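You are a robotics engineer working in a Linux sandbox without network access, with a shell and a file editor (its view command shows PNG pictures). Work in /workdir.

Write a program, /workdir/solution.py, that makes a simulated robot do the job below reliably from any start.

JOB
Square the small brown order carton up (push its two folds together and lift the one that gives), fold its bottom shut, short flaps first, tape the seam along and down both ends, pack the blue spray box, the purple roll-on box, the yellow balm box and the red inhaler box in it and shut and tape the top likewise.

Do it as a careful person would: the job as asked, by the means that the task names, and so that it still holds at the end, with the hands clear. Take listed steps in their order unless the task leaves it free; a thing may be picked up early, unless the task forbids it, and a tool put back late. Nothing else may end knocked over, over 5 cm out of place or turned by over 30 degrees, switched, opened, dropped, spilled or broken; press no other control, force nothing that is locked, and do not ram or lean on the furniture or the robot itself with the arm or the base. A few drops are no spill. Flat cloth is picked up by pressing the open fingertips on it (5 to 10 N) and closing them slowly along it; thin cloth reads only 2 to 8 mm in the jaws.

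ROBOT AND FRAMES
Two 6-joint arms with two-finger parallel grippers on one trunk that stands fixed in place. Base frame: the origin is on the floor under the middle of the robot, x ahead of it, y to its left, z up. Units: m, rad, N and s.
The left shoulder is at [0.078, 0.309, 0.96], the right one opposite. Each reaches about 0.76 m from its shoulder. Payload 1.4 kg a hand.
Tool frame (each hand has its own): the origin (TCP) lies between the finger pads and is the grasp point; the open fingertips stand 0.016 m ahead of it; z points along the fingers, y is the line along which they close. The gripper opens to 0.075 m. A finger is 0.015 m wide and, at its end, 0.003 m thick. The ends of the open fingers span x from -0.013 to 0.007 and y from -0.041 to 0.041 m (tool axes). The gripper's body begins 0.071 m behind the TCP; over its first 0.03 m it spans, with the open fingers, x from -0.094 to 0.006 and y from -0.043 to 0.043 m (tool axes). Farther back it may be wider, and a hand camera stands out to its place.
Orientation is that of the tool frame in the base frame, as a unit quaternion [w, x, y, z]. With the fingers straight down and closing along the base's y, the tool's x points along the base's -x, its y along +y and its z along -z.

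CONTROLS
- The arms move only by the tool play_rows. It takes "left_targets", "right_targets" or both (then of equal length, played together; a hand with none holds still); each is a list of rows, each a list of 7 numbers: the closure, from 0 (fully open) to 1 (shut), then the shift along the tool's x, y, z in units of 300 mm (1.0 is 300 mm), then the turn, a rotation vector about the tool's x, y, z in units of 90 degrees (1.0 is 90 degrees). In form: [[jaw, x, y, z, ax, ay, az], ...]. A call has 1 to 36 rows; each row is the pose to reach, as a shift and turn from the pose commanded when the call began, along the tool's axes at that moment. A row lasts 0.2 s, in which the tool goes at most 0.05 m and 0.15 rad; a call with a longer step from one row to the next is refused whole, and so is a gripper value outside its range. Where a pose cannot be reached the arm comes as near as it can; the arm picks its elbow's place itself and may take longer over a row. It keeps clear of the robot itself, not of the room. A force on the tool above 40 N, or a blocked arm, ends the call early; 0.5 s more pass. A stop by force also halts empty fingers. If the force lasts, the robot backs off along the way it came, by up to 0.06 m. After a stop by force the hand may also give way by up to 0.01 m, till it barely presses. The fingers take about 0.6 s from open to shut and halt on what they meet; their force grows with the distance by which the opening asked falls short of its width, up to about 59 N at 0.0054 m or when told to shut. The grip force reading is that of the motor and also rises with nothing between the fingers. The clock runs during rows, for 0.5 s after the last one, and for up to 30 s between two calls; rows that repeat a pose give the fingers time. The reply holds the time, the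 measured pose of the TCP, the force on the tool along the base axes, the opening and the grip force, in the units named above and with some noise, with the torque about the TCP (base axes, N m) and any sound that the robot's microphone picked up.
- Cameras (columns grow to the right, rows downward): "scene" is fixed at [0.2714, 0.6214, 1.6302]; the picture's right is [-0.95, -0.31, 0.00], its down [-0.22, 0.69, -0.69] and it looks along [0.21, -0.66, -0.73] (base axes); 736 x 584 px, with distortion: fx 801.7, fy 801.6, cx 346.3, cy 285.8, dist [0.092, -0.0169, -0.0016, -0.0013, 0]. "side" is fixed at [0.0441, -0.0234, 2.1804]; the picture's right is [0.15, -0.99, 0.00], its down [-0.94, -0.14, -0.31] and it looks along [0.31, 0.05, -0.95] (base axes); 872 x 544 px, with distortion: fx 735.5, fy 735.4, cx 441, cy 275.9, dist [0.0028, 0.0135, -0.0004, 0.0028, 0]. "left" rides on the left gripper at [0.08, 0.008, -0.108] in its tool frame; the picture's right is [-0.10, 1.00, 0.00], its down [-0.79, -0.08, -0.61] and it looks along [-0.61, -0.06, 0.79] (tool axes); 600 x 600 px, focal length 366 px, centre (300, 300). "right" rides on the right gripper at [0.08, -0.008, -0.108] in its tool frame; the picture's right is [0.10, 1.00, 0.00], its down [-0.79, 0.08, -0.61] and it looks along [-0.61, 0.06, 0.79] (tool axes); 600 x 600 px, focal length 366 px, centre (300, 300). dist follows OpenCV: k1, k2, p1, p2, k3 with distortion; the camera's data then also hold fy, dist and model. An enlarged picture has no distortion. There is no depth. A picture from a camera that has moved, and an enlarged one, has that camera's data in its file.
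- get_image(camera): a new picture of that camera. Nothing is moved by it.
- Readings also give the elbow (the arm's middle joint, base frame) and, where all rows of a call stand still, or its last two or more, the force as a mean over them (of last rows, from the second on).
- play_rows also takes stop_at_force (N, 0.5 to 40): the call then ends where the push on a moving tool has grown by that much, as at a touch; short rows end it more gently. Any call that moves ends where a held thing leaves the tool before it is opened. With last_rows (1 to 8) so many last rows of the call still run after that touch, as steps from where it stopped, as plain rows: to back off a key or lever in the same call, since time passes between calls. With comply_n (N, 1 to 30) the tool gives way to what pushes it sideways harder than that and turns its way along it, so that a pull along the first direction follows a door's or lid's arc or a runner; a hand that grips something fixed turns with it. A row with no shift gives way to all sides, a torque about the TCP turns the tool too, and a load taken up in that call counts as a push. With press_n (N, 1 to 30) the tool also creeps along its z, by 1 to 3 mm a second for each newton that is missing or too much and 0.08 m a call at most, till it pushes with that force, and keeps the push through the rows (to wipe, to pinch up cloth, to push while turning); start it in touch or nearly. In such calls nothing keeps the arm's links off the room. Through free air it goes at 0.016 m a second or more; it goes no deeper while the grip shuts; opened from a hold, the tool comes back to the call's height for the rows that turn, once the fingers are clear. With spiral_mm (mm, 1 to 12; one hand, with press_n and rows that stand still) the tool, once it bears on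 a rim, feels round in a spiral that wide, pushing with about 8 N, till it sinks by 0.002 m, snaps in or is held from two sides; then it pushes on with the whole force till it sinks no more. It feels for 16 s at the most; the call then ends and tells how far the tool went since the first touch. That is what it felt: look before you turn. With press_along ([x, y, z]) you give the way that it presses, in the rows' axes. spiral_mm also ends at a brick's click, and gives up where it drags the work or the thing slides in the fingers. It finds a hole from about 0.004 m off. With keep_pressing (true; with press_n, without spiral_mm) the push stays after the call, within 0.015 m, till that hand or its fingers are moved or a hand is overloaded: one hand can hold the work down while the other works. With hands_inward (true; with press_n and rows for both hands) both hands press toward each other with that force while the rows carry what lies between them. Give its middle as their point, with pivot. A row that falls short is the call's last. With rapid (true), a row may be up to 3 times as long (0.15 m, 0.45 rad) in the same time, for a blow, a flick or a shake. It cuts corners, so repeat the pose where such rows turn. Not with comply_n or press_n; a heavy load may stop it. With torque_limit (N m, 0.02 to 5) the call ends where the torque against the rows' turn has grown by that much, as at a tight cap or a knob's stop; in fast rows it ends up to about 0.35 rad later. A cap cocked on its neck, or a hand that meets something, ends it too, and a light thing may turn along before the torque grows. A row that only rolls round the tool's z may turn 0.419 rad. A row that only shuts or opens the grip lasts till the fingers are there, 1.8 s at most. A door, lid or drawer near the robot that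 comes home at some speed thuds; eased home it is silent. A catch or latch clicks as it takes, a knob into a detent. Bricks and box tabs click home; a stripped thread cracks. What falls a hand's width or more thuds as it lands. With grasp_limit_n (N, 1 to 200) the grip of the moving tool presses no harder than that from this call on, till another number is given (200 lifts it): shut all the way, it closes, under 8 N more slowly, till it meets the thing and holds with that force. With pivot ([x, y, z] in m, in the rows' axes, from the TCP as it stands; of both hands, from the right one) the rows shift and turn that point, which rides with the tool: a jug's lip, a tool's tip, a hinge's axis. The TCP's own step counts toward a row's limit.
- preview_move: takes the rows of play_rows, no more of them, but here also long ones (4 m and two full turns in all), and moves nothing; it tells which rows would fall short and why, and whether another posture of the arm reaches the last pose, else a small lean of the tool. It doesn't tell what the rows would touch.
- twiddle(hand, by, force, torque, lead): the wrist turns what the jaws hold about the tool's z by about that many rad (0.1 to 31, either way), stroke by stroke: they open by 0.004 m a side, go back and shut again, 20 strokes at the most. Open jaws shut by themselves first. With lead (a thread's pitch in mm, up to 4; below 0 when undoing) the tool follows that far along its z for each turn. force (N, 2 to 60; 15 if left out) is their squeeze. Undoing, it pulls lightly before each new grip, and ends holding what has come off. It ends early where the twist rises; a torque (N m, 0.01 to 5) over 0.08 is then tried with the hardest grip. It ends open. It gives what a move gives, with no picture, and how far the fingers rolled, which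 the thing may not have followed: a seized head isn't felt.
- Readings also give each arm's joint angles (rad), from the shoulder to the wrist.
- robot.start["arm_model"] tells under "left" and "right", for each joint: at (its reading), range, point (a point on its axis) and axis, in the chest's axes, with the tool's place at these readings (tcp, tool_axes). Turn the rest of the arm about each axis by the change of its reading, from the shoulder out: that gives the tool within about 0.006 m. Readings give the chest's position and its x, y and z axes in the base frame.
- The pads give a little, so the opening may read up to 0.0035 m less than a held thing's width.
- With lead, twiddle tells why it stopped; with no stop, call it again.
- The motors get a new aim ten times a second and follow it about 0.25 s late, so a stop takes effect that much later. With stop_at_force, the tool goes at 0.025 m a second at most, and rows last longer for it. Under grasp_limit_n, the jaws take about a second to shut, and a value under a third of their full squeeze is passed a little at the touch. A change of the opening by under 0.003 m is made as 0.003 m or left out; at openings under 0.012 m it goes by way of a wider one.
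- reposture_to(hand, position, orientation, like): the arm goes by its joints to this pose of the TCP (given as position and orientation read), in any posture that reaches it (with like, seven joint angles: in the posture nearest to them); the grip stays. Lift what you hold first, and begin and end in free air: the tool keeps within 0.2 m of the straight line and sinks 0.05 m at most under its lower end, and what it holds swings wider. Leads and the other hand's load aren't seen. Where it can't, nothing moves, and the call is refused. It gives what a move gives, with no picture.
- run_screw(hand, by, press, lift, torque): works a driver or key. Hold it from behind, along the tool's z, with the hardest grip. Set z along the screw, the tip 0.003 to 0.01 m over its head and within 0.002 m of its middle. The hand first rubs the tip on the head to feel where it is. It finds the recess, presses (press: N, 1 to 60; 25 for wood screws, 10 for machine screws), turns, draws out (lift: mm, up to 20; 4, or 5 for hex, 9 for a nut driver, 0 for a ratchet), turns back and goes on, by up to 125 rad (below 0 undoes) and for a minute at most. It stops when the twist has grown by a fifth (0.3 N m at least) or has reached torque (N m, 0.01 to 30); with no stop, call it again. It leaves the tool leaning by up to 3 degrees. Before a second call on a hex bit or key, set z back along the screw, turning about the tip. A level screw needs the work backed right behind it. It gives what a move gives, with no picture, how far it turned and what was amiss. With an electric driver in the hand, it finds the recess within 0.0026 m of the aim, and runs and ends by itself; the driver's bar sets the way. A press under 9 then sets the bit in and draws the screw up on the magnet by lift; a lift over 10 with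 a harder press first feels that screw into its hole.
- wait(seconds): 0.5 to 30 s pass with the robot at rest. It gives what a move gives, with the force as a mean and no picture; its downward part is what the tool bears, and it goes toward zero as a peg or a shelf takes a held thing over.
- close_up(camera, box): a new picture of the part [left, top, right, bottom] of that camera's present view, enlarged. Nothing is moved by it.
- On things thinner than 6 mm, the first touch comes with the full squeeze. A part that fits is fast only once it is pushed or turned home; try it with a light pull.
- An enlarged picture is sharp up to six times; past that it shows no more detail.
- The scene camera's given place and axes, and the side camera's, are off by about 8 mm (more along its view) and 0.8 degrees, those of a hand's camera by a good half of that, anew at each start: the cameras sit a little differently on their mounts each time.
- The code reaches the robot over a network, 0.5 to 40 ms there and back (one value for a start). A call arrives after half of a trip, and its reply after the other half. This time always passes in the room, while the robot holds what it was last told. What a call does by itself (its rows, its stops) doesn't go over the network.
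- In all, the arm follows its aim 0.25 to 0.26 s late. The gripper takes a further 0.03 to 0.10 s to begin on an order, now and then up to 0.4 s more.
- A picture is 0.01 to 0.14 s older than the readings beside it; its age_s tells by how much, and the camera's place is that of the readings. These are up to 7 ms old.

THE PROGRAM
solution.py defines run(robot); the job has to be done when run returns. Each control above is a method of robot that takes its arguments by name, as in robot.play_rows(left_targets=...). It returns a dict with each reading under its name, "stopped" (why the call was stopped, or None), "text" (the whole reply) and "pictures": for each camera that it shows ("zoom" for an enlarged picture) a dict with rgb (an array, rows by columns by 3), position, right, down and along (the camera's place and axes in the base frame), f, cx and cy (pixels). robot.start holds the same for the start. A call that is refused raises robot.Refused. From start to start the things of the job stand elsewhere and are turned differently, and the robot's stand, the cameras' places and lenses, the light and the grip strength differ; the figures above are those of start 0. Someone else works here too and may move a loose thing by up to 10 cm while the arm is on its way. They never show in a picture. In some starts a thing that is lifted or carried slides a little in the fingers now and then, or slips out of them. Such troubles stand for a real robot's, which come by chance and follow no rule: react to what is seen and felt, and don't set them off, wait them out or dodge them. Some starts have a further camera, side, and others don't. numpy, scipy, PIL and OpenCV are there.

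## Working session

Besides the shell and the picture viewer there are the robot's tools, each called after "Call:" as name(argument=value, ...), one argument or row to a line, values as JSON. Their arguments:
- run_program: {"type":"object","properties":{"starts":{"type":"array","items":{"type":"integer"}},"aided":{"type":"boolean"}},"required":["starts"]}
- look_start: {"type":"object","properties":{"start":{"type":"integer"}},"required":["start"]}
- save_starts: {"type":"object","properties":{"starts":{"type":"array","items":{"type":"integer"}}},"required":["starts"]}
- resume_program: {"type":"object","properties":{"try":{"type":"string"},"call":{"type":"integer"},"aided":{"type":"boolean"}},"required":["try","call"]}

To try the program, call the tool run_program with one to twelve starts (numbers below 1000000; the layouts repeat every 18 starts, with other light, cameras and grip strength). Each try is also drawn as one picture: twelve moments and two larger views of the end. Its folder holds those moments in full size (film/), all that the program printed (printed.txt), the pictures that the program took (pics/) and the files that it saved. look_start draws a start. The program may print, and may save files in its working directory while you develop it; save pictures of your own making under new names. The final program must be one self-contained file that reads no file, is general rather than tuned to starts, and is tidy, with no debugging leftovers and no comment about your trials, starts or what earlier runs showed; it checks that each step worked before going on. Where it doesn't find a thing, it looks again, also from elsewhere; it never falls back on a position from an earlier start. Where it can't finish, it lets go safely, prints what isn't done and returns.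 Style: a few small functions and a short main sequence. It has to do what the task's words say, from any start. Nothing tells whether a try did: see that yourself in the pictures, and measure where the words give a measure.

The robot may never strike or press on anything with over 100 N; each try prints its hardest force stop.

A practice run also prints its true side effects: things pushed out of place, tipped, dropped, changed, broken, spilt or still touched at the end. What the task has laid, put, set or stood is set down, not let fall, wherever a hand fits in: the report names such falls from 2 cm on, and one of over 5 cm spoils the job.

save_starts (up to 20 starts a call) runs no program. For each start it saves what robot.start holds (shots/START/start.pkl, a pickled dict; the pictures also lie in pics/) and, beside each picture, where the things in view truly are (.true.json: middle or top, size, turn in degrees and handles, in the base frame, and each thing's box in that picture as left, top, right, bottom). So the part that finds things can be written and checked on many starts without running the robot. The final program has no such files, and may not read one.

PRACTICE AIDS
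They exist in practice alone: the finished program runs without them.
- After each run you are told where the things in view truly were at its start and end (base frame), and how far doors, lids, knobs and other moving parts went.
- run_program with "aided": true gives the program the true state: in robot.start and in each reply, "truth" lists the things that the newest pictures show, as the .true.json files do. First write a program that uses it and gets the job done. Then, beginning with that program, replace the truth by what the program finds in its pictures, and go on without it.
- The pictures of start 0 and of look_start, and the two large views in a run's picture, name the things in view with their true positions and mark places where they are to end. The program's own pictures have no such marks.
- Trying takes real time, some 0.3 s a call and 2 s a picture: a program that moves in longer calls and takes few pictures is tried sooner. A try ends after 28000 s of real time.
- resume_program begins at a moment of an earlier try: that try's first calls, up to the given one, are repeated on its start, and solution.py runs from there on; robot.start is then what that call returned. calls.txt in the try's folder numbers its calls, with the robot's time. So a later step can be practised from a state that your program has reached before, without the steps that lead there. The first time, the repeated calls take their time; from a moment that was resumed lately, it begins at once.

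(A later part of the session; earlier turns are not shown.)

```bash
cd /workdir; cat src/p5_boxes.py; cat src/harness.py
```

```text
# ---------------------------------------------------------------------------- sliding, clamping, carrying

TABLE_FRICTION = 0.27
TURN_RATE = {'carton': 200, 'box': 330}    # degrees that a flat thing follows for each metre that it slides


def table_spot(bot, x, y, heading):
    return spot_of(bot.table @ pose([x, y, 0], turn(Z, heading)))


def in_table(bot, spot):
    return spot_of(inverse(bot.table) @ on_table(spot))


def near_spot(a, b, distance, angle):
    return np.linalg.norm(a[:2] - b[:2]) < distance and abs(wrap(a[2] - b[2], 180)) < angle


def footing(bot, spots, size, ignore):
    """For a rectangle at each spot, the gap to other things and how far its middle is on the table."""
    spots = np.asarray(spots)
    u, v = (np.linspace(-side / 2, side / 2, int(side / 0.02) + 2) for side in size[:2])
    rim = np.array([(a, b, 0.005, 1) for a in u for b in v if a in u[[0, -1]] or b in v[[0, len(v) // 2, -1]]])
    frames = hinge(2, np.radians(spots[..., 2]), spots * [1, 1, 0] + TABLE * Z)
    gap = gap_to_shape(rim @ frames.swapaxes(-1, -2) * [1, 1, 1, 0], others_than(bot, *ignore))
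    middle = at(inverse(bot.table), frames[..., :3, 3])[..., :2] - [bot.table_size[0] / 2, 0]
    return gap, (bot.table_size / 2 - np.abs(middle)).min(-1)


def stroke(start, goal, via=None):
    """Spots along a way on the table, turning evenly with the distance."""
    corners = np.array([start[:2]] + ([] if via is None else [via]) + [goal[:2]])
    along = np.r_[0, np.cumsum(np.linalg.norm(np.diff(corners, axis=0), axis=1) + 1e-6)]
    return np.c_[corners, start[2] + wrap(goal[2] - start[2], 180) * along / along[-1]], along[-1]


def can_slide(bot, name, size, spots):
    """Whether the way keeps off other things and on the table, or gets no worse than it begins."""
    fine = np.concatenate([np.linspace(a, b, 7) for a, b in zip(spots, spots[1:])])
    gap, inside = footing(bot, fine, size, (name,))
    return gap.min() > min(gap[0] - 0.002, 0.006) and inside.min() > min(inside[0] - 0.002, 0.045)


def free_ways(bot, name, size, goal):
    """Ways to slide a thing to goal, with a detour where it has to turn much; the best come first."""
    start = bot.places[name]
    needed = abs(wrap(goal[2] - start[2], 180)) / TURN_RATE['carton' if name == 'carton' else 'box']
    vias = [(start + goal)[:2] / 2 + r * way(a)[:2] for r in (0.03, 0.05, 0.07, 0.1) for a in range(0, 360, 30)]
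    ways = sorted((stroke(start, goal, via) for via in [None] + vias), key=lambda w: max(w[1], 3 * needed - 2 * w[1]))
    return (spots for spots, _ in ways[:40 if name == 'carton' else 12] if can_slide(bot, name, size, spots))


def slide_grip(arm, name, size, spots):
    """The best way to press open fingertips on a flat thing all along spots, in its top's frame."""
    if name == 'carton':
        points, swings = [np.array([x, y, 0]) for x in (0, -0.07, 0.07) for y in (0, -0.04)], range(0, 360, 30)
    else:
        points, swings = [0 * X, 0.02 * X, -0.02 * X], [a + b for a in (0, 180) for b in (0, 20, -20, 40, -40, 55, -55)]
    choices = list(itertools.product(points, swings, (0, 12, -12, 24, -24, 36, -36, -48)))
    grips = np.array([tip_at(point, facing(swing, 90 - lean)) for point, swing, lean in choices])
    tops = np.array([on_table(spot, size[2]) for spot in spots])
    scores = arm.rate(tops @ grips[:, None], ignore=(name, 'table'), opening=0.07,
                      touch=joined([arm.bot.obstacles['table'], block_on_table(spots[0], size)]))
    best = (scores - [0.02 * np.linalg.norm(point) + 5e-5 * abs(lean) for point, _, lean in choices]).argmax()
    return grips[best] if scores[best] > 0.006 else None


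def slide(arm, name, size, spots, grip, force=11):
    """Drags a flat thing through spots with the fingertips, which are above the first."""
    poses = [on_table(spot, size[2]) @ grip for spot in spots]
    arm.move(shifted(poses[0], 0.008 * Z))
    arm.settle()
    arm.press(-force * Z, poses[0], step=0.004)
    for a, b, T in zip(spots, spots[1:], poses[1:]):
        arm.press(-force * Z + TABLE_FRICTION * force * unit(np.r_[(b - a)[:2], 1e-9]))
        arm.move(T, step=0.012, angle=4)
    arm.press(0 * Z)
    arm.move(arm.raised(poses[-1], 0.03), arm.raised(poses[-1], 0.09))
    del arm.bot.obstacles[name]


def hover(arm, T, opening, height=0.09):
    """Brings a hand above T, and the other one out of its way."""
    rest(*[other for other in arm.bot.arms if other is not arm and not other.busy])
    arm.travel(arm.raised(T, height), opening)


def track_flat_carton(bot, *arms):
    spot = bot.places['carton']
    middle = np.r_[spot[:2], TABLE]
    views = [bot.look(arm) for arm in arms] + bot.look_fixed(middle, 0.3)
    fit = Fit(bot, lying_carton, spot, [0.02, 0.02, 8], views, ('brown',), 0.03, others_than(bot, 'carton'))
    if fit.quality < 0.55 or fit.support < 80 or (fit.doubt > [0.002, 0.002, 1]).any():
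        views.append(look_at(bot.right, middle, distances=(0.3, 0.45), slopes=(50, 85)))
        fit.x = find_flat_carton(bot, views)
    put_flat_carton(bot, fit.x)


def slide_carton(bot, goal, distance, angle):
    """Brings the flat carton near a spot, stroke by stroke."""
    arm = bot.right
    for _ in range(8):
        start = bot.places['carton']
        if near_spot(start, goal, distance, angle):
            return
        grips = ((spots, slide_grip(arm, 'carton', FLAT_CARTON, spots))
                 for spots in free_ways(bot, 'carton', FLAT_CARTON, goal))
        spots, grip = next((found for found in grips if found[1] is not None), (None, None))
        check(grip is not None, 'there is no way to slide the carton')
        hover(arm, on_table(start, FLAT_CARTON[2]) @ grip, 0.07, 0.15)
        track_flat_carton(bot, arm)
        if near_spot(bot.places['carton'], start, 0.01, 3):
            hover(arm, on_table(start, FLAT_CARTON[2]) @ grip, 0.07, 0.06)
            slide(arm, 'carton', FLAT_CARTON, spots, grip)
            put_flat_carton(bot, spots[-1])
            arm.move(arm.raised(arm.goal, 0.08))
            track_flat_carton(bot, arm)
    check(near_spot(bot.places['carton'], goal, 2 * distance, 2 * angle), 'the carton does not follow the hand')


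def shift_carton_aside(bot):
    """Makes room in the middle of the table by sliding the carton toward the tape gun."""
    spots = np.array([table_spot(bot, 0.105, y, -90) for y in np.arange(-0.25, 0.1, 0.005)])
    gap, _ = footing(bot, spots, FLAT_CARTON, ('carton',) + BOXES)
    slide_carton(bot, spots[(gap > 0.02).argmax()], 0.015, 5)


class Clamp:
    """A finger pad of each hand on the two ends of a thing's x axis, which rolls between them.

    Only the pads grip, so the jaws are open, and the other finger reaches past the thing's edge.
    frames are the thing's poses along the way and rolls how far it has rolled at each. The
    hands' paths have two more poses at either end: gap outside the thing, and drawn back.
    """

    def __init__(self, bot, name, shape, contact, frames, rolls, gap, opening):
        self.bot, self.frames, self.opening = bot, np.pad(frames, ((2, 2), (0, 0), (0, 0)), 'edge'), opening
        self.paths, self.pads, self.score = {}, {}, 1
        toward_left = 1 if frames[0][1, 0] > 0 else -1
        for arm in bot.arms:
            tools, pads, costs = clamp_tools(-arm.side * toward_left, tuple(contact), tuple(rolls), gap, opening)
            idle = np.c_[pads * [1, -1, 1], np.ones(len(pads))]
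            clear = gap_to_shape(np.einsum('nkij,nj->nki', tools, idle) * [1, 1, 1, 0], shape) > 0.007
            options, pads, costs = self.frames @ tools[clear], pads[clear], costs[clear]
            scores = arm.rate(options, ignore=(name,), opening=opening, touch=moved(shape, self.frames[:, None, None]))
            best = (np.minimum(scores, 0.012) - costs - (scores < 0.003)).argmax()
            self.paths[arm], self.pads[arm] = options[best], pads[best]
            self.score = min(self.score, scores[best] if scores[best] >= 0.003 else -1)
            if self.score < 0:
                return
        apart = gap_between_arms(*(arm.balls(arm.solve(path)[0], opening) for arm, path in self.paths.items()))
        self.score = min(self.score, apart.min() + 0.004)

    def hover(self):
        for arm, path in self.paths.items():
            arm.travel(path[0], self.opening)

    def squeeze(self, index, force, lift=0, **how):
        """Pushes toward the other hand's pad, since the soft arms would else slip past each other."""
        left, right = (at(arm.place, pad) for arm, pad in self.pads.items())
        axis = self.frames[index][:3, :3] @ self.frames[index - 1][:3, :3].T @ unit(right - left)
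        self.bot.move({arm: [path[index]] for arm, path in self.paths.items()}, **how,
                      pushes={arm: (lift / 2 * Z - force * arm.side * axis, pad) for arm, pad in self.pads.items()})

    def play(self, force, weight):
        last = len(self.frames) - 3
        self.bot.move({arm: path[:2] for arm, path in self.paths.items()}, step=0.015)
        self.bot.settle(*self.paths)
        self.bot.move({arm: line(path[1], path[2], 6)[4:5] for arm, path in self.paths.items()}, step=0.004)
        for index in range(2, last + 1):
            self.squeeze(index, force, weight * (2 < index < last), step=0.008 if index > 2 else 0.003, angle=4)
        self.squeeze(last, 0, step=0.003)
        self.bot.move({arm: path[-2:] for arm, path in self.paths.items()}, step=0.015)


@functools.cache
def clamp_tools(sign, contact, rolls, gap, opening):
    """Ways to hold a pad against an end: the tool in the thing's frames, the touching point and a cost."""
    tools, pads, costs = [], [], []
    points = [(contact + outside * X) * [sign, 1, 1] for outside in (gap, *[0] * len(rolls), gap)]
    for lean, spin in itertools.product((28, 34), (-110, -90, -70, 70, 90, 110)):
        R = facing(90 + 90 * sign, 90 - lean, spin)
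        pad = TIP + [0.006, -opening / 2, 0] * np.clip(-5 * sign * R[0], -1, 1)
        for follow, start in itertools.product((1, 0.6, 0.3, 0), range(-75, 46, 15)):
            path = [tip_at(point, turn(X, start + (follow - 1) * roll) @ R, pad)
                    for point, roll in zip(points, (rolls[0], *rolls, rolls[-1]))]
            tools.append([backed(path[0], 0.065), *path, backed(path[-1], 0.05)])
            pads.append(pad)
            costs.append(0.004 * (1 - follow) * (2 if abs(spin) == 90 else 1) + 1e-4 * abs(lean - 34))
    return np.array(tools), np.array(pads), np.array(costs)


def stood_up(spots):
    """Where flat boxes come to stand when they are rolled to their right."""
    return spots + (BOX[1] + BOX[2]) / 2 * way(spots[..., 2] - 90)


def room_to_stand(bot, colour, spots):
    gap, inside = footing(bot, stood_up(spots), BOX, (colour,))
    return (gap > 0.016) & (inside > 0.04)


def tumbling(bot, colour, spot):
    """The better of the two ways to stand a flat box on a long side: the clamp and where it ends."""
    found, size, rolls = [], box_size(True), (0, 15, 35, 55, 75, 90)
    spots = np.array([spot, spot + [0, 0, 180]])
    for spot in spots[room_to_stand(bot, colour, spots)]:
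        start = on_table(spot, size[2] / 2)
        frames = [shifted(turned(start, start[:3, 0], roll, at(start, -size / 2 * [0, 1, 1])), 0.003 * (0 < roll < 90) * Z)
                  for roll in rolls]
        clamp = Clamp(bot, colour, blocks((np.eye(4), size)), (size[0] / 2, 0.024, 0), frames, rolls, 0.012, 0.064)
        found.append((clamp, stood_up(spot)))
    return max(found, key=lambda way_up: way_up[0].score, default=(None, None))


def tumble(bot, colour):
    start = bot.places[colour]
    tumbling(bot, colour, start)[0].hover()
    track_box(bot, colour, *bot.arms)
    if not (bot.flat[colour] and near_spot(bot.places[colour], start, 0.01, 6)):
        return
    clamp, end = tumbling(bot, colour, bot.places[colour])
    check(clamp and clamp.score > 0, 'the %s box cannot be stood up where it is' % colour)
    clamp.hover()
    clamp.play(4.5, 1.5)
    put_box(bot, colour, end, False)
    track_box(bot, colour, *bot.arms)


def slide_box(bot, arm, colour, spots, grip):
    size = box_size(True)
    hover(arm, on_table(spots[0], size[2]) @ grip, 0.07)
    track_box(bot, colour, arm)
    if bot.flat[colour] and near_spot(bot.places[colour], spots[0], 0.006, 5):
        hover(arm, on_table(spots[0], size[2]) @ grip, 0.07, 0.06)
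        slide(arm, colour, size, spots, grip)
        put_box(bot, colour, spots[-1], True)
        track_box(bot, colour, arm)


def slide_to_tumble(bot, colour):
    """A short slide to where a flat box can be stood up well, as the details for slide_box."""
    start, size = bot.places[colour], box_size(True)
    goals = np.array([table_spot(bot, x, y, 0)[:2].tolist() + [heading] for x in np.arange(0.05, 0.3, 0.02)
                      for y in np.arange(-0.1, 0.32, 0.02) for heading in range(30, 151, 15)])
    length = np.maximum(np.linalg.norm((goals - start)[:, :2], axis=1), np.abs(wrap(goals[:, 2] - start[2], 180)) / TURN_RATE['box'])
    goals = goals[np.argsort(0.4 * length + np.linalg.norm(goals[:, :2] - [0.38, -0.02], axis=1) + np.abs(goals[:, 2] - 90) / 500)]
    gap, _ = footing(bot, goals, size + [0.04, 0, 0], (colour,))
    goals = goals[(gap > 0.006) & np.any([room_to_stand(bot, colour, goals + [0, 0, flip]) for flip in (0, 180)], 0)]
    ways = (next(free_ways(bot, colour, size, goal), None) for goal in goals[:150])
    for spots in itertools.islice((spots for spots in ways if spots is not None), 12):
        clamp, _ = tumbling(bot, colour, spots[-1])
        for arm in bot.arms if clamp and clamp.score > 0.009 and not near_spot(spots[-1], start, 0.012, 6) else ():
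            grip = slide_grip(arm, colour, size, spots)
            if grip is not None:
                return arm, colour, spots, grip


def slide_apart(bot, colour):
    """A slide that takes a flat box farther from its neighbours, as the details for slide_box."""
    start, size = bot.places[colour], box_size(True)
    goals = np.array([start + length * way(heading) for length in (0.03, 0.06, 0.1) for heading in range(0, 360, 20)])
    gap, _ = footing(bot, np.r_[goals, [start]], size, (colour,))
    for k in np.argsort(-gap):
        spots = stroke(start, goals[k % len(goals)])[0]
        for arm in bot.arms if gap[k] > gap[-1] + 0.012 and can_slide(bot, colour, size, spots) else ():
            grip = slide_grip(arm, colour, size, spots)
            if grip is not None:
                return arm, colour, spots, grip


BOX_LOAD = np.array(list(itertools.product((-0.05, -0.017, 0.017, 0.05), [0], (0.018, 0.041, 0.064), [0.02]))), BOX[2] / 2 * Z, 1.2


def box_grips(choices, depth):
    return np.array([tip_at([offset * np.cos(np.radians(flip)), 0, BOX[2] - depth], facing(flip, 90 - lean))
                     for flip, offset, lean in choices])


def carry_grip(arm, colour, *spots):
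    """The best grip on a standing box that serves at all spots: its score, pose and opening."""
    choices = list(itertools.product((0, 180), (0, -0.02, 0.02), (0, 10, -10, 20, 30, 40, 48)))
< truncated lines 283-403 >
...d(bot):
    return [colour for colour in BOXES if colour not in bot.packed]


def store_boxes(bot):
    """Stands all boxes up at the back of the table, out of the carton's way."""
    for _ in range(30):
        colours = [colour for colour in unpacked(bot) if not stored(bot, colour)]
        if not colours:
            return
        action, details = next((move for move in next_box_move(bot, colours) if move[1]), (None, None))
        check(action, 'there is no way to move the boxes')
        action(bot, *details)
    raise Trouble('the boxes could not be stood aside')




# ======================= development harness =======================
import pickle, time, traceback, sys, os
np.set_printoptions(precision=3, suppress=True, linewidth=200)
TR, NOW, SEEN = {}, {}, []
import builtins
QUIET = False
def print(*a, **k):
    if not QUIET: return builtins.print(*a, **k)
    with open('log.txt', 'a') as f: builtins.print(*a, **k, file=f)
    if a and str(a[0]).startswith(('Trouble', 'FAILED', '!!')): builtins.print(' '.join(map(str, a))[:150])
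class Spy:
    def __init__(s, robot, n=0): s.r, s.n, s.start, s.Refused = robot, n, robot.start, robot.Refused; s.note(robot.start)
    def note(s, r):
        if r.get('truth'):
            NOW.clear(); NOW.update({t['name'].replace('small brown order ', '').replace('carton ', ''): t for t in r['truth']}); TR.update(NOW)
    def __getattr__(s, name):
        def f(**kw):
            r = getattr(s.r, name)(**kw); s.n += 1; s.note(r)
            extra = [l[:150] for l in r['text'].split('\n') if name in ('play_rows', 'wait') and not l.startswith(('t:', 'left_', 'right_', 'chest', 'stops so far', 'left joints allow', 'right joints allow', 'truth', 'heard: rip'))]
            if extra: print('   NOTE', s.n, extra)
            return r
        return f
def lite(v):
    v = pickle.loads(pickle.dumps(vars(v))); v['masks'] = {}; v['rgb'] = v['rgb'].clip(0, 255).round().astype(np.uint8); return v
def unlite(d):
    v = View.__new__(View); vars(v).update(d); v.rgb = v.rgb.astype(np.float32); return v
def dump(bot, name, quiet=False, **kw):
    d = {k: v for k, v in vars(bot).items() if k not in ('robot', 'readings', 'arms', 'left', 'right', 'fixed')}
    pickle.dump(dict(bot=d, arms=[{k: v for k, v in vars(a).items() if k != 'bot'} for a in bot.arms], fixed={k: lite(v) for k, v in bot.fixed.items()}, n=bot.robot.n, tr=TR, kw=kw,
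                     readings={k: v for k, v in bot.readings.items() if k not in ('pictures', 'truth')}), open(f'st_{name}.pkl', 'wb'))
    if not quiet: print('== state', name, 'call', bot.robot.n, 't=%.0f' % bot.readings['t'])
def restore(robot, path):
    d = pickle.load(open(path, 'rb')); bot = Bot.__new__(Bot); vars(bot).update(d['bot']); TR.update(d['tr']); bot.robot = Spy(robot, d['n']) if robot else None; bot.readings = d['readings']
    bot.arms = bot.left, bot.right = Arm.__new__(Arm), Arm.__new__(Arm)
    for a, s in zip(bot.arms, d['arms']): vars(a).update({'held': None, **s}); a.bot = bot
    bot.fixed = {k: unlite(v) for k, v in d['fixed'].items()}; bot.kw = d['kw']
    for k, v in dict(squeezes={}, lying=True, upright=False, packed=[], seams=int(d['bot'].get('upright', 0))).items(): vars(bot).setdefault(k, v)
    if 'grip' in vars(bot): bot.right.grip = bot.grip
    return bot
def overlay(view, shape, place=None, col=(255, 0, 0), im=None):
    im = view.rgb[..., ::-1].clip(0, 255).astype(np.uint8).copy() if im is None else im
    for p in outline(shape, view, view.place if place is None else place, None, 0.004)[2]: cv2.circle(im, (int(round(p[0])), int(round(p[1]))), 1, col, -1)
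    return im
def flaps():
    c = NOW.get('carton', {})
    return 'T %s yaw %s tilt %s ' % (c.get('centre'), c.get('yaw'), c.get('tilt')) + ' '.join('%s%.0f' % (''.join(w[0] for w in k.split()), v['now']) for k, v in sorted(NOW.items()) if 'now' in v and abs(v['now']) > 2.5 and k != 'back wall')
def show(bot, tag='', arms=None):
    print(bot.robot.n, tag, ' | '.join('%s e%s%s F%s op%.1f' % (a.name[0], (d[:3] * 1000).round(0), np.degrees(d[3:]).round(0), a.reading('contact_force').round(0), a.reading('opening') * 1000) for a in arms or bot.arms for d in [difference(a.goal, a.place)]).replace('. ', ' ').replace('.]', ']').replace('  ', ' '))
def snap(bot, tag, target, radius=0.18, save=True):
    views = bot.look_fixed(np.asarray(target), radius); show(bot, tag); print('     ', flaps())
    if save:
        for v in views: cv2.imwrite(f'my_{bot.robot.n:04d}_{tag}_{v.camera}.jpg', v.rgb[..., ::-1].clip(0, 255).astype(np.uint8))
_view = Bot.view
def _logged(self, *a):
    v = _view(self, *a); SEEN.append(v); v.n = self.robot.n; v.truth = dict(NOW); del SEEN[:-20]; return v
Bot.view = _logged
def keep_views(name, count):
    pickle.dump([lite(v) for v in SEEN[-count:]], open(f'views_{name}.pkl', 'wb'))
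AFTER = {}
def where(): return ' '.join(f'{f.name}:{f.lineno}' for f in traceback.extract_tb(sys.exc_info()[2]) if f.name not in ('h', 'g', 'check', 'noted', 'move'))
def noting(step):
    def noted(bot):
        try: step(bot)
        except Exception: print('!! call', bot.robot.n, where()); keep_views('c%d' % bot.robot.n, 6); dump(bot, 'c%d' % bot.robot.n, quiet=True); raise
    return noted
free_hands, take_stock = noting(free_hands), noting(take_stock)
TRIES = 3
def run(robot):
    global BOT
    first = 0
    if FROM: bot = restore(robot, '/workdir/runs/%s/st_%s.pkl' % FROM); first = int(FROM[1]) if FROM[1].isdigit() else len(STEPS)
    else: bot = Bot(Spy(robot))
    BOT = bot
    try:
        for k, (name, step) in list(enumerate(STEPS))[first:TO]:
            t, c = time.time(), time.process_time(); check(attempt(bot, noting(step), TRIES), 'gave up')
            if step.__name__ in AFTER: AFTER[step.__name__](bot)
            dump(bot, str(k + 1), quiet=True); print('== %d %s: call %d t=%.0f real %.0f cpu %.0f' % (k + 1, name, bot.robot.n, bot.readings['t'], time.time() - t, time.process_time() - c))
        if 'extra' in globals(): extra(bot)
        elif k == len(STEPS) - 1: free_hands(bot)
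    except Exception:
        print('FAILED at call', bot.robot.n, where(), repr(sys.exc_info()[1])[:300]); keep_views('fail', 10); dump(bot, 'fail')
def _cal(bot):
    k = TR.get('carton')
    if k: print('  carton err', (bot.places['carton'] - np.r_[(np.array(k['centre']) + 0.075 * way(k['yaw']))[:2], k['yaw']]) * [1000, 1000, 1])
    print('  fixed', list(bot.fixed), 'offs', *[np.degrees(a.offsets).round(1) for a in bot.arms])
def truth_errors(bot):
    for name, t in TR.items():
        key = 'gun' if name == 'red tape gun' else name.split()[0]
        if key in bot.places and ('box' in name or key in ('gun', 'leaflet')):
            e = bot.places[key] - np.r_[t['centre'][:2], t['yaw']]; print('  %s[%.0f %.0f %.0f]' % (key, e[0] * 1000, e[1] * 1000, wrap(e[2], 90)), '' if key not in bot.flat or bot.flat[key] == (t['centre'][2] < 0.77) else 'WRONG-FLAT', end='')
    print()
def _sur(bot):
    keep_views('survey', 8); print('  table', spot_of(bot.table), bot.table_size); truth_errors(bot)
def _cal0(bot): keep_views('cal',20); _cal(bot)
AFTER.update(calibrate=_cal0, survey=_sur)

def logged(name):
    f = globals()[name]
    def g(bot, *a, **k):
        t = time.time(); r = f(bot, *a, **k); c = next((x for x in a if isinstance(x, str)), None)
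        print(' ', bot.robot.n, name, *[x.name for x in a if isinstance(x, Arm)], c, c and bot.places[c], c and 'flat' * bot.flat[c], '%.0fs' % (time.time() - t)); dump(bot, 'c%d' % bot.robot.n, quiet=True); return r
    globals()[name] = g
for _n in ('carry_box', 'slide_box', 'tumble'): logged(_n)
AFTER.update(shift_carton_aside=_cal, store_boxes=truth_errors)

def after(name, f):
    g = globals()[name]
    def h(*a, **k):
        r = g(*a, **k); f(*a, **k); return r
    h.__name__ = name; globals()[name] = h
def _ly(bot, *a):
    k = NOW.get('carton') or TR.get('carton'); w = NOW.get('left wall') or NOW.get('right wall') or {}
    if k: print('  %d lying: fold %.1f (true %s) err' % (bot.robot.n, bot.fold, w.get('now')), ((spot_of(front_wall(bot)) - np.r_[k['centre'][:2], k['yaw']]) * [1000, 1000, 1]).round(0), 'at', bot.places['carton'])
after('track_lying_carton', _ly)

def true_carton():
    w = [NOW.get(k) for k in ('carton', 'back wall')]
    if all(w): return np.r_[np.mean([k['centre'] for k in w], 0)[:2], w[0]['yaw']]
def _st(bot, *a, **k):
    t = true_carton()
    print('  %d carton' % bot.robot.n, bot.places['carton'], 'fold %.0f' % bot.fold, bot.flaps.round(0), t is not None and 'err %s' % (np.r_[(bot.places['carton'] - t)[:2] * 1000, wrap(bot.places['carton'][2] - t[2], 180)].round(0)), flaps().split('tilt')[1], 'q %.2f' % LASTFIT[0].quality, LASTFIT[0].hits)
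after('track_carton', _st)
LASTFIT = [None]
def _acc(bot, fit):
    LASTFIT[0] = fit
    if fit.quality < 0.64: keep_views('q%d' % bot.robot.n, len(fit.views)); dump(bot, 'q%d' % bot.robot.n, quiet=True, x=fit.x, q=fit.quality)
after('accept_carton', _acc)

def watch(*names):
    """a picture and a line after each move made by these functions"""
    mv = Bot.move
    def move(bot, *a, **k):
        mv(bot, *a, **k); st = [f for f in traceback.extract_stack() if f.name in names]
        if st:
            tag = '%s_%d' % (st[-1].name[:12], st[-1].lineno); whole = bot.fixed['scene']; c = whole.project(np.r_[bot.places['carton'][:2], 0.88]); h = np.array([190, 150]); c = np.clip(c, h, np.array(whole.rgb.shape[1::-1]) - h)
            p = bot.robot.close_up(camera='scene', box=np.r_[c - h, c + h].astype(int).tolist())['pictures']['zoom']; cv2.imwrite(f'my_{bot.robot.n:04d}_{tag}.jpg', p['rgb'][..., ::-1])
            t = true_carton(); e = '' if t is None else (np.r_[((t - bot.places['carton']) * [1, 1, 0] @ turn(Z, bot.places['carton'][2]))[:2] * 1000, wrap(t[2] - bot.places['carton'][2], 180)].round(0))
            R = turn(Z, bot.places['carton'][2])
            print(('%d %s ' % (bot.robot.n, tag) + ' '.join('%s%s' % (x.name[0], ((at(x.place, x.push[1]) - at(x.goal, x.push[1])) @ R * 1000).round(0)) for x in bot.arms if x in a[0] or x.busy) + ' c%s' % (e,) + flaps().split('tilt')[1] + (true_roller(bot) + felt(bot).split('res')[0] if len(bot.right.cargo) == len(GUN_BALLS) else '')).replace('. ', ' ').replace('.]', ']').replace('  ', ' ').replace('[ ', '[').replace('-0 ', '0 '))
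    Bot.move = move

def true_roller(bot):
    t = NOW.get('red tape gun'); K = standing_pose(bot)
    if not t: return ''
    c, h = at(inverse(K), t['centre']), at(inverse(K), t['handles'][0]); e = h - c
    g = np.arctan2(e[2], e[0]) + np.radians(10.9); side = e[1] / np.linalg.norm(e)
    p = c + 0.1415 * np.array([-np.cos(g), -side, -np.sin(g)]) + 0.0505 * np.array([np.sin(g), 0, -np.cos(g)])
    own = at(inverse(K) @ bot.right.place @ inverse(bot.right.grip), ROLLER)
    return ' roller true%s own%s g%.0f' % (((p - CREST * Z) * 1000).round(0), ((own - CREST * Z) * 1000).round(0), np.degrees(g))
def _gauge(bot):
    d = difference(WORK_GRIP, bot.right.grip); print('  %d gauge' % bot.robot.n, (d[:3] * 1000).round(0), np.degrees(d[3:]).round(1), true_roller(bot))
after('gauge_gun', _gauge)
def _gun(bot, *a):
    t = NOW.get('red tape gun')
    if t: print('  %d gun at' % bot.robot.n, bot.places['gun'], 'err', ((bot.places['gun'] - np.r_[t['centre'][:2], t['yaw']]) * [1000, 1000, 1]).round(0))
after('track_gun', _gun)
def mark(name): after(name, lambda bot, *a, **k: dump(bot, 'c%d' % bot.robot.n))
def felt(bot):
    """force on the roller (carton frame) from the joints' deflection, and what it leaves unexplained"""
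    a = bot.right; q = a.joints; K = standing_pose(bot); T = a.place; R = T[:3, :3]; J = a.jacobian(q)
    own = Arm.__new__(Arm); vars(own).update(vars(a)); own.foot = np.eye(4)
    told = own.solve(a.command)[0]; tau = (told - np.delete(a.reading('joint angles'), 2) + DROOP - a.lead) * STIFFNESS
    f, p = a.weight; tau = tau - J.T @ np.r_[f, np.cross(R @ p, f)]
    r = R @ at(inverse(bot.right.grip), ROLLER); A = np.column_stack([J.T @ np.r_[e, np.cross(r, e)] for e in K[:3, :3].T]); w = 1 / (FRICTION * STIFFNESS)
    F = np.linalg.lstsq(A * w[:, None], tau * w, rcond=None)[0]
    G = inverse(K) @ T @ inverse(bot.right.grip)
    return ' F%s res%s tilt%.0f trim%s' % (F.round(1), ((tau - A @ F) * w).round(0), np.degrees(np.arctan2(-G[2, 0], -G[0, 0])), (a.trim * 100).round(0))
def felt_tip(a, R0=np.eye(3)):
    """force that a hand puts on its push point, from the joints' deflection"""
    q = a.joints; T = a.place; R = T[:3, :3]; J = a.jacobian(q)
    own = Arm.__new__(Arm); vars(own).update(vars(a)); own.foot = np.eye(4)
    tau = (own.solve(a.command)[0] - np.delete(a.reading('joint angles'), 2) + DROOP - a.lead) * STIFFNESS
    f, p = a.weight; tau = tau - J.T @ np.r_[f, np.cross(R @ p, f)]
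    r = R @ a.push[1]; A = np.column_stack([J.T @ np.r_[e, np.cross(r, e)] for e in R0.T]); w = 1 / (FRICTION * STIFFNESS)
    return np.linalg.lstsq(A * w[:, None], tau * w, rcond=None)[0].round(1)
def true_frame(bot):
    bot.robot.get_image(camera='scene'); w = dict(NOW)
    loc = {'carton': (0, 1), 'back wall': (0, -1), 'left wall': (1, 0), 'right wall': (-1, 0)}
    if 'side' in bot.fixed and sum(k in w for k in loc) < 3: bot.robot.get_image(camera='side'); w.update(NOW)
    have = [k for k in loc if k in w]
    if len(have) < 3: return None
    P = np.array([w[k]['centre'] for k in have]); Q = np.array([[loc[k][0] * 0.10175, loc[k][1] * 0.07675, 0] for k in have])
    R = Rotation.align_vectors(P - P.mean(0), Q - Q.mean(0))[0].as_matrix()
    return pose(P.mean(0) - R @ Q.mean(0), R)
def short(s): return s.replace('. ', ' ').replace('.]', ']').replace('   ', ' ').replace('  ', ' ').replace('[ ', '[').replace('-0 ', '0 ')
def report(bot, tag):
    K = true_frame(bot)
    if K is None: print(bot.robot.n, tag, 'no frame'); return
    print(short('%d %s roll%.0f yaw%.0f z%.0f ' % (bot.robot.n, tag, np.degrees(np.arctan2(K[2, 1], K[2, 2])), heading_of(K[:3, 0]), 1000 * (K[2, 3] - TABLE)) + ' '.join('%s%s F%s' % (a.name[0], (at(inverse(K) @ a.place, TIP) * 1000).round(0), felt_tip(a, turn(Z, heading_of(K[:3, 0])))) for a in bot.arms)))

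_tc, CONTRASTS = tape_contrast, []
def tape_contrast(view, T):
    CONTRASTS.append(_tc(view, T)); return CONTRASTS[-1]
_ct = check_tape
def check_tape(bot):
    CONTRASTS.clear(); dump(bot, 'c%d' % bot.robot.n, quiet=True)
    try: _ct(bot)
    finally:
        if CONTRASTS: print('  %d tape' % bot.robot.n, len(CONTRASTS) // 11, (np.reshape(CONTRASTS, (-1, 11)).max(0) * 100).astype(int))
        for v in SEEN[-2 - len(bot.fixed):][:2]: cv2.imwrite('my_tape%d_%s.jpg' % (bot.seams, v.camera), v.rgb[..., ::-1].clip(0, 255).astype(np.uint8))
def _fc(bot): print('  %d found carton' % bot.robot.n, bot.places['carton'], 'lying' * bot.lying, 'fold %.0f' % bot.fold, bot.flaps.round(0), flaps())
after('find_carton', _fc)
mark('lay_tape'); mark('fold_flaps'); mark('lower_box')
```

```bash
cd /workdir; cat runs/109_start8/log.txt | tail -50 | cut -c1-230; ls runs/109_start8/*.pkl | tr '\n' ' '; sed -n '700,725p' runs/109_start8/calls.txt | cut -c1-160
```

```text
  201 found carton [   0.186   -0.277 -131.661] lying fold 2 [0. 0. 0. 0.] T [0.245, -0.22, 0.742] yaw -132.0 tilt 0 
  239 carry_box right yellow [  0.303  -0.59  -45.434]  25s
  264 tumble purple [  0.427   0.046 -66.923]  28s
  286 carry_box right purple [  0.354  -0.543 -45.969]  27s
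  299 slide_box right red [ 0.572 -0.116 53.344] flat 24s
  318 slide_box right red [ 0.387 -0.025 89.46 ] flat 20s
  342 tumble red [ 0.46  -0.026 91.718]  24s
  367 carry_box right red [  0.4    -0.488 -44.482]  33s
  386 slide_box left blue [ 0.395 -0.013 88.267] flat 20s
  411 tumble blue [ 0.458 -0.014 91.245]  27s
  434 carry_box right blue [  0.455  -0.439 -44.324]  27s
  blue[-171 -564 27] WRONG-FLAT  purple[-139 -617 15] WRONG-FLAT  yellow[-7 -1 1]   red[-178 -371 -7] WRONG-FLAT  leaflet[-8 1 0]   gun[-8 -1 -0] 
== 4 stand the boxes aside: call 434 t=796 real 370 cpu 49
  509 lying: fold 21.4 (true 2.0) err [125. 137.  25.] at [   0.35    -0.15  -106.972]
  538 lying: fold 92.8 (true 2.0) err [132. 146.  24.] at [   0.378   -0.07  -107.653]
== 5 square the carton: call 538 t=988 real 126 cpu 8
  543 lying: fold 92.8 (true 2.0) err [131. 146.  24.] at [   0.377   -0.07  -107.543]
  558 carton [  0.39   -0.144 127.855] fold 85 [-3. -1. -0. -1.] err [195. 132.  80.]  0  q 0.73 [108, 97, 172]
== 6 stand it up: call 558 t=1024 real 25 cpu 3
  564 carton [  0.39   -0.143 127.8  ] fold 85 [-3. -0. -0. -1.] err [195. 133.  80.]  0  q 0.68 [140, 130, 109, 87]
  576 carton [  0.396  -0.15  128.035] fold 92 [-3. -1.  0. -1.] err [201. 126.  80.]  0  q 0.64 [117, 117, 109, 83]
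  582 carton [  0.396  -0.151 128.028] fold 91 [-3. -1.  0. -0.] err [201. 125.  80.]  0  q 0.68 [48, 96, 200, 243]
!! call 603 shut_and_tape:2339 fold_flaps:2121 press_far_flap:2074 roll_long_flap:2043 approach:1871 track_carton:1862
Trouble: the carton is not as it should be
  618 found carton [  0.384  -0.157 125.818]  fold 92 [-3. 63.  0. 47.] T [0.245, -0.22, 0.742] yaw -132.0 tilt 0 
  624 gun at [  0.082  -0.546 -34.983] err [-8. -1.  0.]
  653 carton [  0.384  -0.157 125.511] fold 92 [-4. 68.  1. 58.] err [189. 119.  78.]  0  q 0.67 [102, 73, 165]
  666 carton [  0.39   -0.156 127.842] fold 91 [-5. 67.  1. 57.] err [195. 120.  80.]  0  q 0.64 [98, 59, 177]
  672 carton [  0.389  -0.156 127.9  ] fold 91 [-4. 67.  0. 58.] err [194. 120.  80.]  0  q 0.70 [119, 78, 140, 198]
  691 carton [  0.386  -0.153 127.322] fold 90 [-4. 94.  0. 94.] err [191. 123.  79.]  0  q 0.57 [106, 117, 117]
  711 carton [  0.388  -0.151 127.187] fold 90 [87. 89.  0. 93.] err [193. 125.  79.]  0  q 0.61 [19, 138, 153]
== state c732 call 732 t=1310
  736 gun at [  0.082  -0.546 -34.411] err [-8. -1.  1.]
  756 gun at [  0.055  -0.551 -14.196] err [-35.  -6.  21.]
  760 gun at [  0.055  -0.551 -13.844] err [-35.  -6.  21.]
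!! call 775 shut_and_tape:2341 lay_tape:2280 track_carton:1862
Trouble: the carton is not as it should be
  792 gun at [  0.056  -0.551 -13.22 ] err [-34.  -6.  22.]
  799 found carton [ 0.447 -0.052 86.659]  fold 90 [48. 86. 36. 85.] T [0.245, -0.22, 0.742] yaw -132.0 tilt 0 
  805 gun at [  0.056  -0.549 -13.706] err [-34.  -4.  21.]
  817 carton [ 0.447 -0.053 86.561] fold 90 [50. 87. 36. 84.] err [252. 223.  39.]  0  q 0.79 [135, 117, 203]
  837 carton [ 0.453 -0.053 85.964] fold 90 [90. 87. 37. 85.] err [258. 223.  38.]  0  q 0.71 [103, 83, 91]
== state c843 call 843 t=1501
  848 gun at [  0.056  -0.549 -13.417] err [-34.  -4.  22.]
  863 carton [ 0.455 -0.052 85.764] fold 91 [90. 87. 90. 85.] err [260. 224.  38.]  0  q 0.86 [97, 87, 104]
  867 gauge [ 2. -1. -4.] [ 1.4 -1.6 -0.7]  roller true[-648.  195. -245.] own[-151.    5.   18.] g11
!! call 889 shut_and_tape:2341 lay_tape:2294 hold_far_flap:2269 choose:349
Trouble: the left arm has no room for its work
FAILED at call 889 run:2620 Trouble('gave up')
== state fail call 889 t=1575
runs/109_start8/st_1.pkl runs/109_start8/st_2.pkl runs/109_start8/st_3.pkl runs/109_start8/st_4.pkl runs/109_start8/st_5.pkl runs/109_start8/st_6.pkl runs/109_start8/st_c136.pkl runs/109_start8/st_c185.pkl runs/109_start8/st_c239.pkl runs/109_start8/st_c264.pkl runs/109_start8/st_c286.pkl runs/109_start8/st_c299.pkl runs/109_start8/st_c318.pkl runs/109_start8/st_c342.pkl runs/109_start8/st_c367.pkl runs/109_start8/st_c386.pkl runs/109_start8/st_c411.pkl runs/109_start8/st_c434.pkl runs/109_start8/st_c603.pkl runs/109_start8/st_c732.pkl runs/109_start8/st_c775.pkl runs/109_start8/st_c843.pkl runs/109_start8/st_c889.pkl runs/109_start8/st_fail.pkl runs/109_start8/st_q576.pkl runs/109_start8/st_q603.pkl runs/109_start8/st_q691.pkl runs/109_start8/st_q711.pkl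 runs/109_start8/st_q775.pkl runs/109_start8/views_c136.pkl runs/109_start8/views_c185.pkl runs/109_start8/views_c603.pkl runs/109_start8/views_c775.pkl runs/109_start8/views_c889.pkl runs/109_start8/views_cal.pkl runs/109_start8/views_fail.pkl runs/109_start8/views_q576.pkl runs/109_start8/views_q603.pkl runs/109_start8/views_q691.pkl runs/109_start8/views_q711.pkl runs/109_start8/views_q775.pkl runs/109_start8/views_survey.pkl 700 1249.6 s play_rows
701 1250.6 s play_rows
702 1253.4 s play_rows
703 1254.8 s play_rows
704 1255.9 s play_rows
705 1257.9 s play_rows
706 1259.6 s play_rows
707 1262.8 s play_rows
708 1266.9 s play_rows
709 1267.2 s get_image
710 1267.5 s close_up
711 1267.9 s close_up
712 1269.5 s play_rows
713 1270.5 s play_rows
714 1271.4 s play_rows
715 1272.4 s play_rows
716 1274.3 s play_rows
717 1276.3 s play_rows
718 1277.6 s play_rows
719 1282.3 s play_rows
720 1288.0 s wait
721 1290.2 s play_rows
722 1291.3 s play_rows
723 1293.4 s play_rows
724 1296.5 s play_rows
725 1297.5 s play_rows
```

```bash
cd /workdir; cat src/p1_geometry.py | sed -n 1,149p | grep -n "^def \|^[A-Z_, ]* =" ; grep -n "^def \|^class " src/p3_vision.py src/p4_things.py src/p6_square.py; sed -n '/^def rest/,/^$/p' src/p4_things.py; sed -n '/^def let_go/,/^$/p' src/p*.py
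```

```text
16:X, Y, Z = np.eye(3)
17:TABLE = 0.74
24:def check(condition, complaint):
31:def unit(v):
35:def wrap(angle, period=360):
39:def way(heading):
43:def heading_of(v):
47:def rotation(vector):
51:def rotation_vector(R):
55:def turn(axis, angle):
59:def pose(position, R=np.eye(3)):
60:    T = np.eye(4)
65:def inverse(T):
69:def at(T, points):
73:def shifted(T, shift):
77:def turned(T, axis, angle, about):
78:    R = turn(axis, angle)
82:def nudged(T, x):
87:def difference(A, B):
92:def steps_between(A, B, length, angle):
97:def line(A, B, count):
102:def pointing(z, y):
109:def facing(heading, pitch, roll=0):
114:def blocks(*parts):
119:def moved(shape, T):
123:def joined(shapes):
127:def within(shape, points):
133:def gap_to_shape(balls, shape):
139:def gap_to_balls(balls, others):
145:def chain(first, last, count):
src/p3_vision.py:10:def ramp(value, low, high):
src/p3_vision.py:14:class View:
src/p3_vision.py:69:def edge_points(halves, spacing):
src/p3_vision.py:83:def on_blocks(shape, block, local):
src/p3_vision.py:87:def first_hit(shape, origin, rays):
src/p3_vision.py:96:def outline(shape, view, place, others=None, spacing=0.006):
src/p3_vision.py:116:def seek_edges(view, pixels, outward, reach, colours, close):
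src/p3_vision.py:139:class Fit:
src/p3_vision.py:206:class Map:
src/p3_vision.py:240:def locate(views, colours, size, grid=None, headings=range(-90, 90, 6)):
src/p4_things.py:17:def on_table(spot, height=0):
src/p4_things.py:22:def spot_of(T):
src/p4_things.py:26:def carton_shape(T, fold=90, upper=(0, 0, 0, 0), lower=(0, 0, 0, 0)):
src/p4_things.py:42:def lying_pose(spot, fold):
src/p4_things.py:47:def lying_carton(spot, fold=2, shut=False):
src/p4_things.py:51:def box_size(flat):
src/p4_things.py:55:def box_shape(spot, flat):
src/p4_things.py:59:def leaflet_shape(spot):
src/p4_things.py:66:def block_on_table(spot, size):
src/p4_things.py:70:def gun_shape(T):
src/p4_things.py:76:def gun_bulk(T):
src/p4_things.py:83:def rest_pose(arm):
src/p4_things.py:87:def rest(*arms):
src/p4_things.py:92:def viewpoints(arm, target, distances=(0.25, 0.4), slopes=(35, 85), headings=(0, 360), margin=0.04):
src/p4_things.py:105:def many_viewpoints(arm, target, count):
src/p4_things.py:115:def look_at(arm, target, unlike=None, **limits):
src/p4_things.py:127:def varied(postures, start, count):
src/p4_things.py:138:def balance_colours(bot, view, spot):
src/p4_things.py:147:def fingertip_pixels(arm, views):
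src/p4_things.py:162:def fingertip_equations(bot, arm, views):
src/p4_things.py:171:def find_flat_carton(bot, views):
src/p4_things.py:178:def put_flat_carton(bot, spot):
src/p4_things.py:182:def sight(bot, view, shape, reach):
src/p4_things.py:190:def settle_calibration(bot, spot, views, equations):
src/p4_things.py:202:def calibrate(bot):
src/p4_things.py:226:def rectangle_round(cells):
src/p4_things.py:237:def find_table(bot, views):
src/p4_things.py:257:def others_than(bot, *names):
src/p4_things.py:262:def supposing(bot, **shapes):
src/p4_things.py:270:def find_gun(bot, views, near=None):
src/p4_things.py:286:def search_gun(bot, views, near=None):
src/p4_things.py:296:def box_candidates(bot, colour, views):
src/p4_things.py:311:def fit_box(bot, colour, spot, flat, views, reach):
src/p4_things.py:316:def accept_box(bot, colour, fit, flat, least):
src/p4_things.py:324:def find_box(bot, colour, views):
src/p4_things.py:330:def put_box(bot, colour, spot, flat):
src/p4_things.py:334:def look_round(bot, target, slopes):
src/p4_things.py:344:def search_box(bot, colour, views):
src/p4_things.py:354:def track_box(bot, colour, *arms):
src/p4_things.py:362:def survey(bot):
src/p6_square.py:3:def free_spot_near(bot, ideal, inside, gap, *sizes):
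src/p6_square.py:11:def bring_carton_back(bot):
src/p6_square.py:15:def front_wall(bot):
src/p6_square.py:20:def lying_spot(front, fold):
src/p6_square.py:24:def put_lying_carton(bot, spot, fold):
src/p6_square.py:29:def fit_lying_carton(bot, spot, fold, views, reach):
src/p6_square.py:34:def accept_lying_carton(bot, fit):
src/p6_square.py:40:def carton_views(bot, slopes):
src/p6_square.py:52:def lying_fits(bot, views):
src/p6_square.py:64:def track_lying_carton(bot, *arms):
src/p6_square.py:72:def right_fold(fold):
src/p6_square.py:77:def fold_tool(arm, front, points, leans, spins, offset=TIP, opening=0, touch=()):
src/p6_square.py:87:def feel_table(arm, T, outward):
src/p6_square.py:97:def back_left_fold(bot):
src/p6_square.py:107:def push_folds(bot, height):
src/p6_square.py:132:def overfold(bot, seconds):
src/p6_square.py:160:def square_carton(bot):
def rest_pose(arm):
    return pose([0.18, -0.55 * arm.side, 1.05], facing(-65 * arm.side, 72))

def rest(*arms):
    for arm in arms:
        arm.travel(rest_pose(arm))

def let_go(arm, opening):
    arm.weight, arm.cargo, arm.held = (0 * Z, TIP), arm.cargo[:0], None
    arm.move()
    arm.set_jaws(opening)
```

```bash
cd /workdir; cat x/c.py | head -30; cat runs/110_start8/printed.txt | cut -c1-200 | head -30; head -3 runs/110_start8/calls.txt; sed -n '705,716p' runs/110_start8/calls.txt; cat tools/build.py | head -50
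```

```text
watch('slip_off','roll_long_flap','press_near_flap')
def extra(bot):
    global approach
    old=approach; approach=lambda bot,s: standing_pose(bot)
    press_near_flap(bot); approach=old
713 roll_long_fl_2046 l[-32 -6 33] r[11 46 -48] c None 
718 roll_long_fl_2048 l[2 3 2] r[11 46 -48] c None 
FAILED at call 719 run:2624 extra:2756 press_near_flap:2101 roll_long_flap:2050 Trouble('a long flap was not gripped')
== state fail call 719 t=1273
1 3.3 s play_rows
2 6.6 s play_rows
3 6.7 s get_image
705 1255.9 s play_rows
706 1257.6 s play_rows
707 1260.8 s play_rows
708 1264.9 s play_rows
709 1265.1 s get_image
710 1265.5 s close_up
711 1265.8 s close_up
712 1266.8 s play_rows
713 1266.9 s close_up
714 1267.7 s play_rows
715 1268.4 s play_rows
716 1269.2 s play_rows
"""build.py final | build.py [from=RUN:STATE] [to=N] [x=extra.py]  -> solution.py (and dev/m.py for import)"""
import sys,glob,pickle
a=dict(s.split('=') for s in sys.argv[1:] if '=' in s)
src=''.join(open(f).read() for f in sorted(glob.glob('/workdir/src/p*.py')))
FROM=None
if 'from' in a:
    r,st=a['from'].split(':'); r=sorted(glob.glob(f'/workdir/runs/{r}*'))[0].split('/')[-1]; FROM=(r,st)
    print('resume',r,'call',pickle.load(open(f'/workdir/runs/{r}/st_{st}.pkl','rb'))['n'])
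dev=src+open('/workdir/src/harness.py').read()+f"FROM={FROM!r}\nTO={a.get('to')}\n"+(open('/workdir/'+a['x']).read() if 'x' in a else '')
open('/workdir/dev/m.py','w').write(dev)
open('/workdir/solution.py','w').write(src if 'final' in sys.argv else dev)
```

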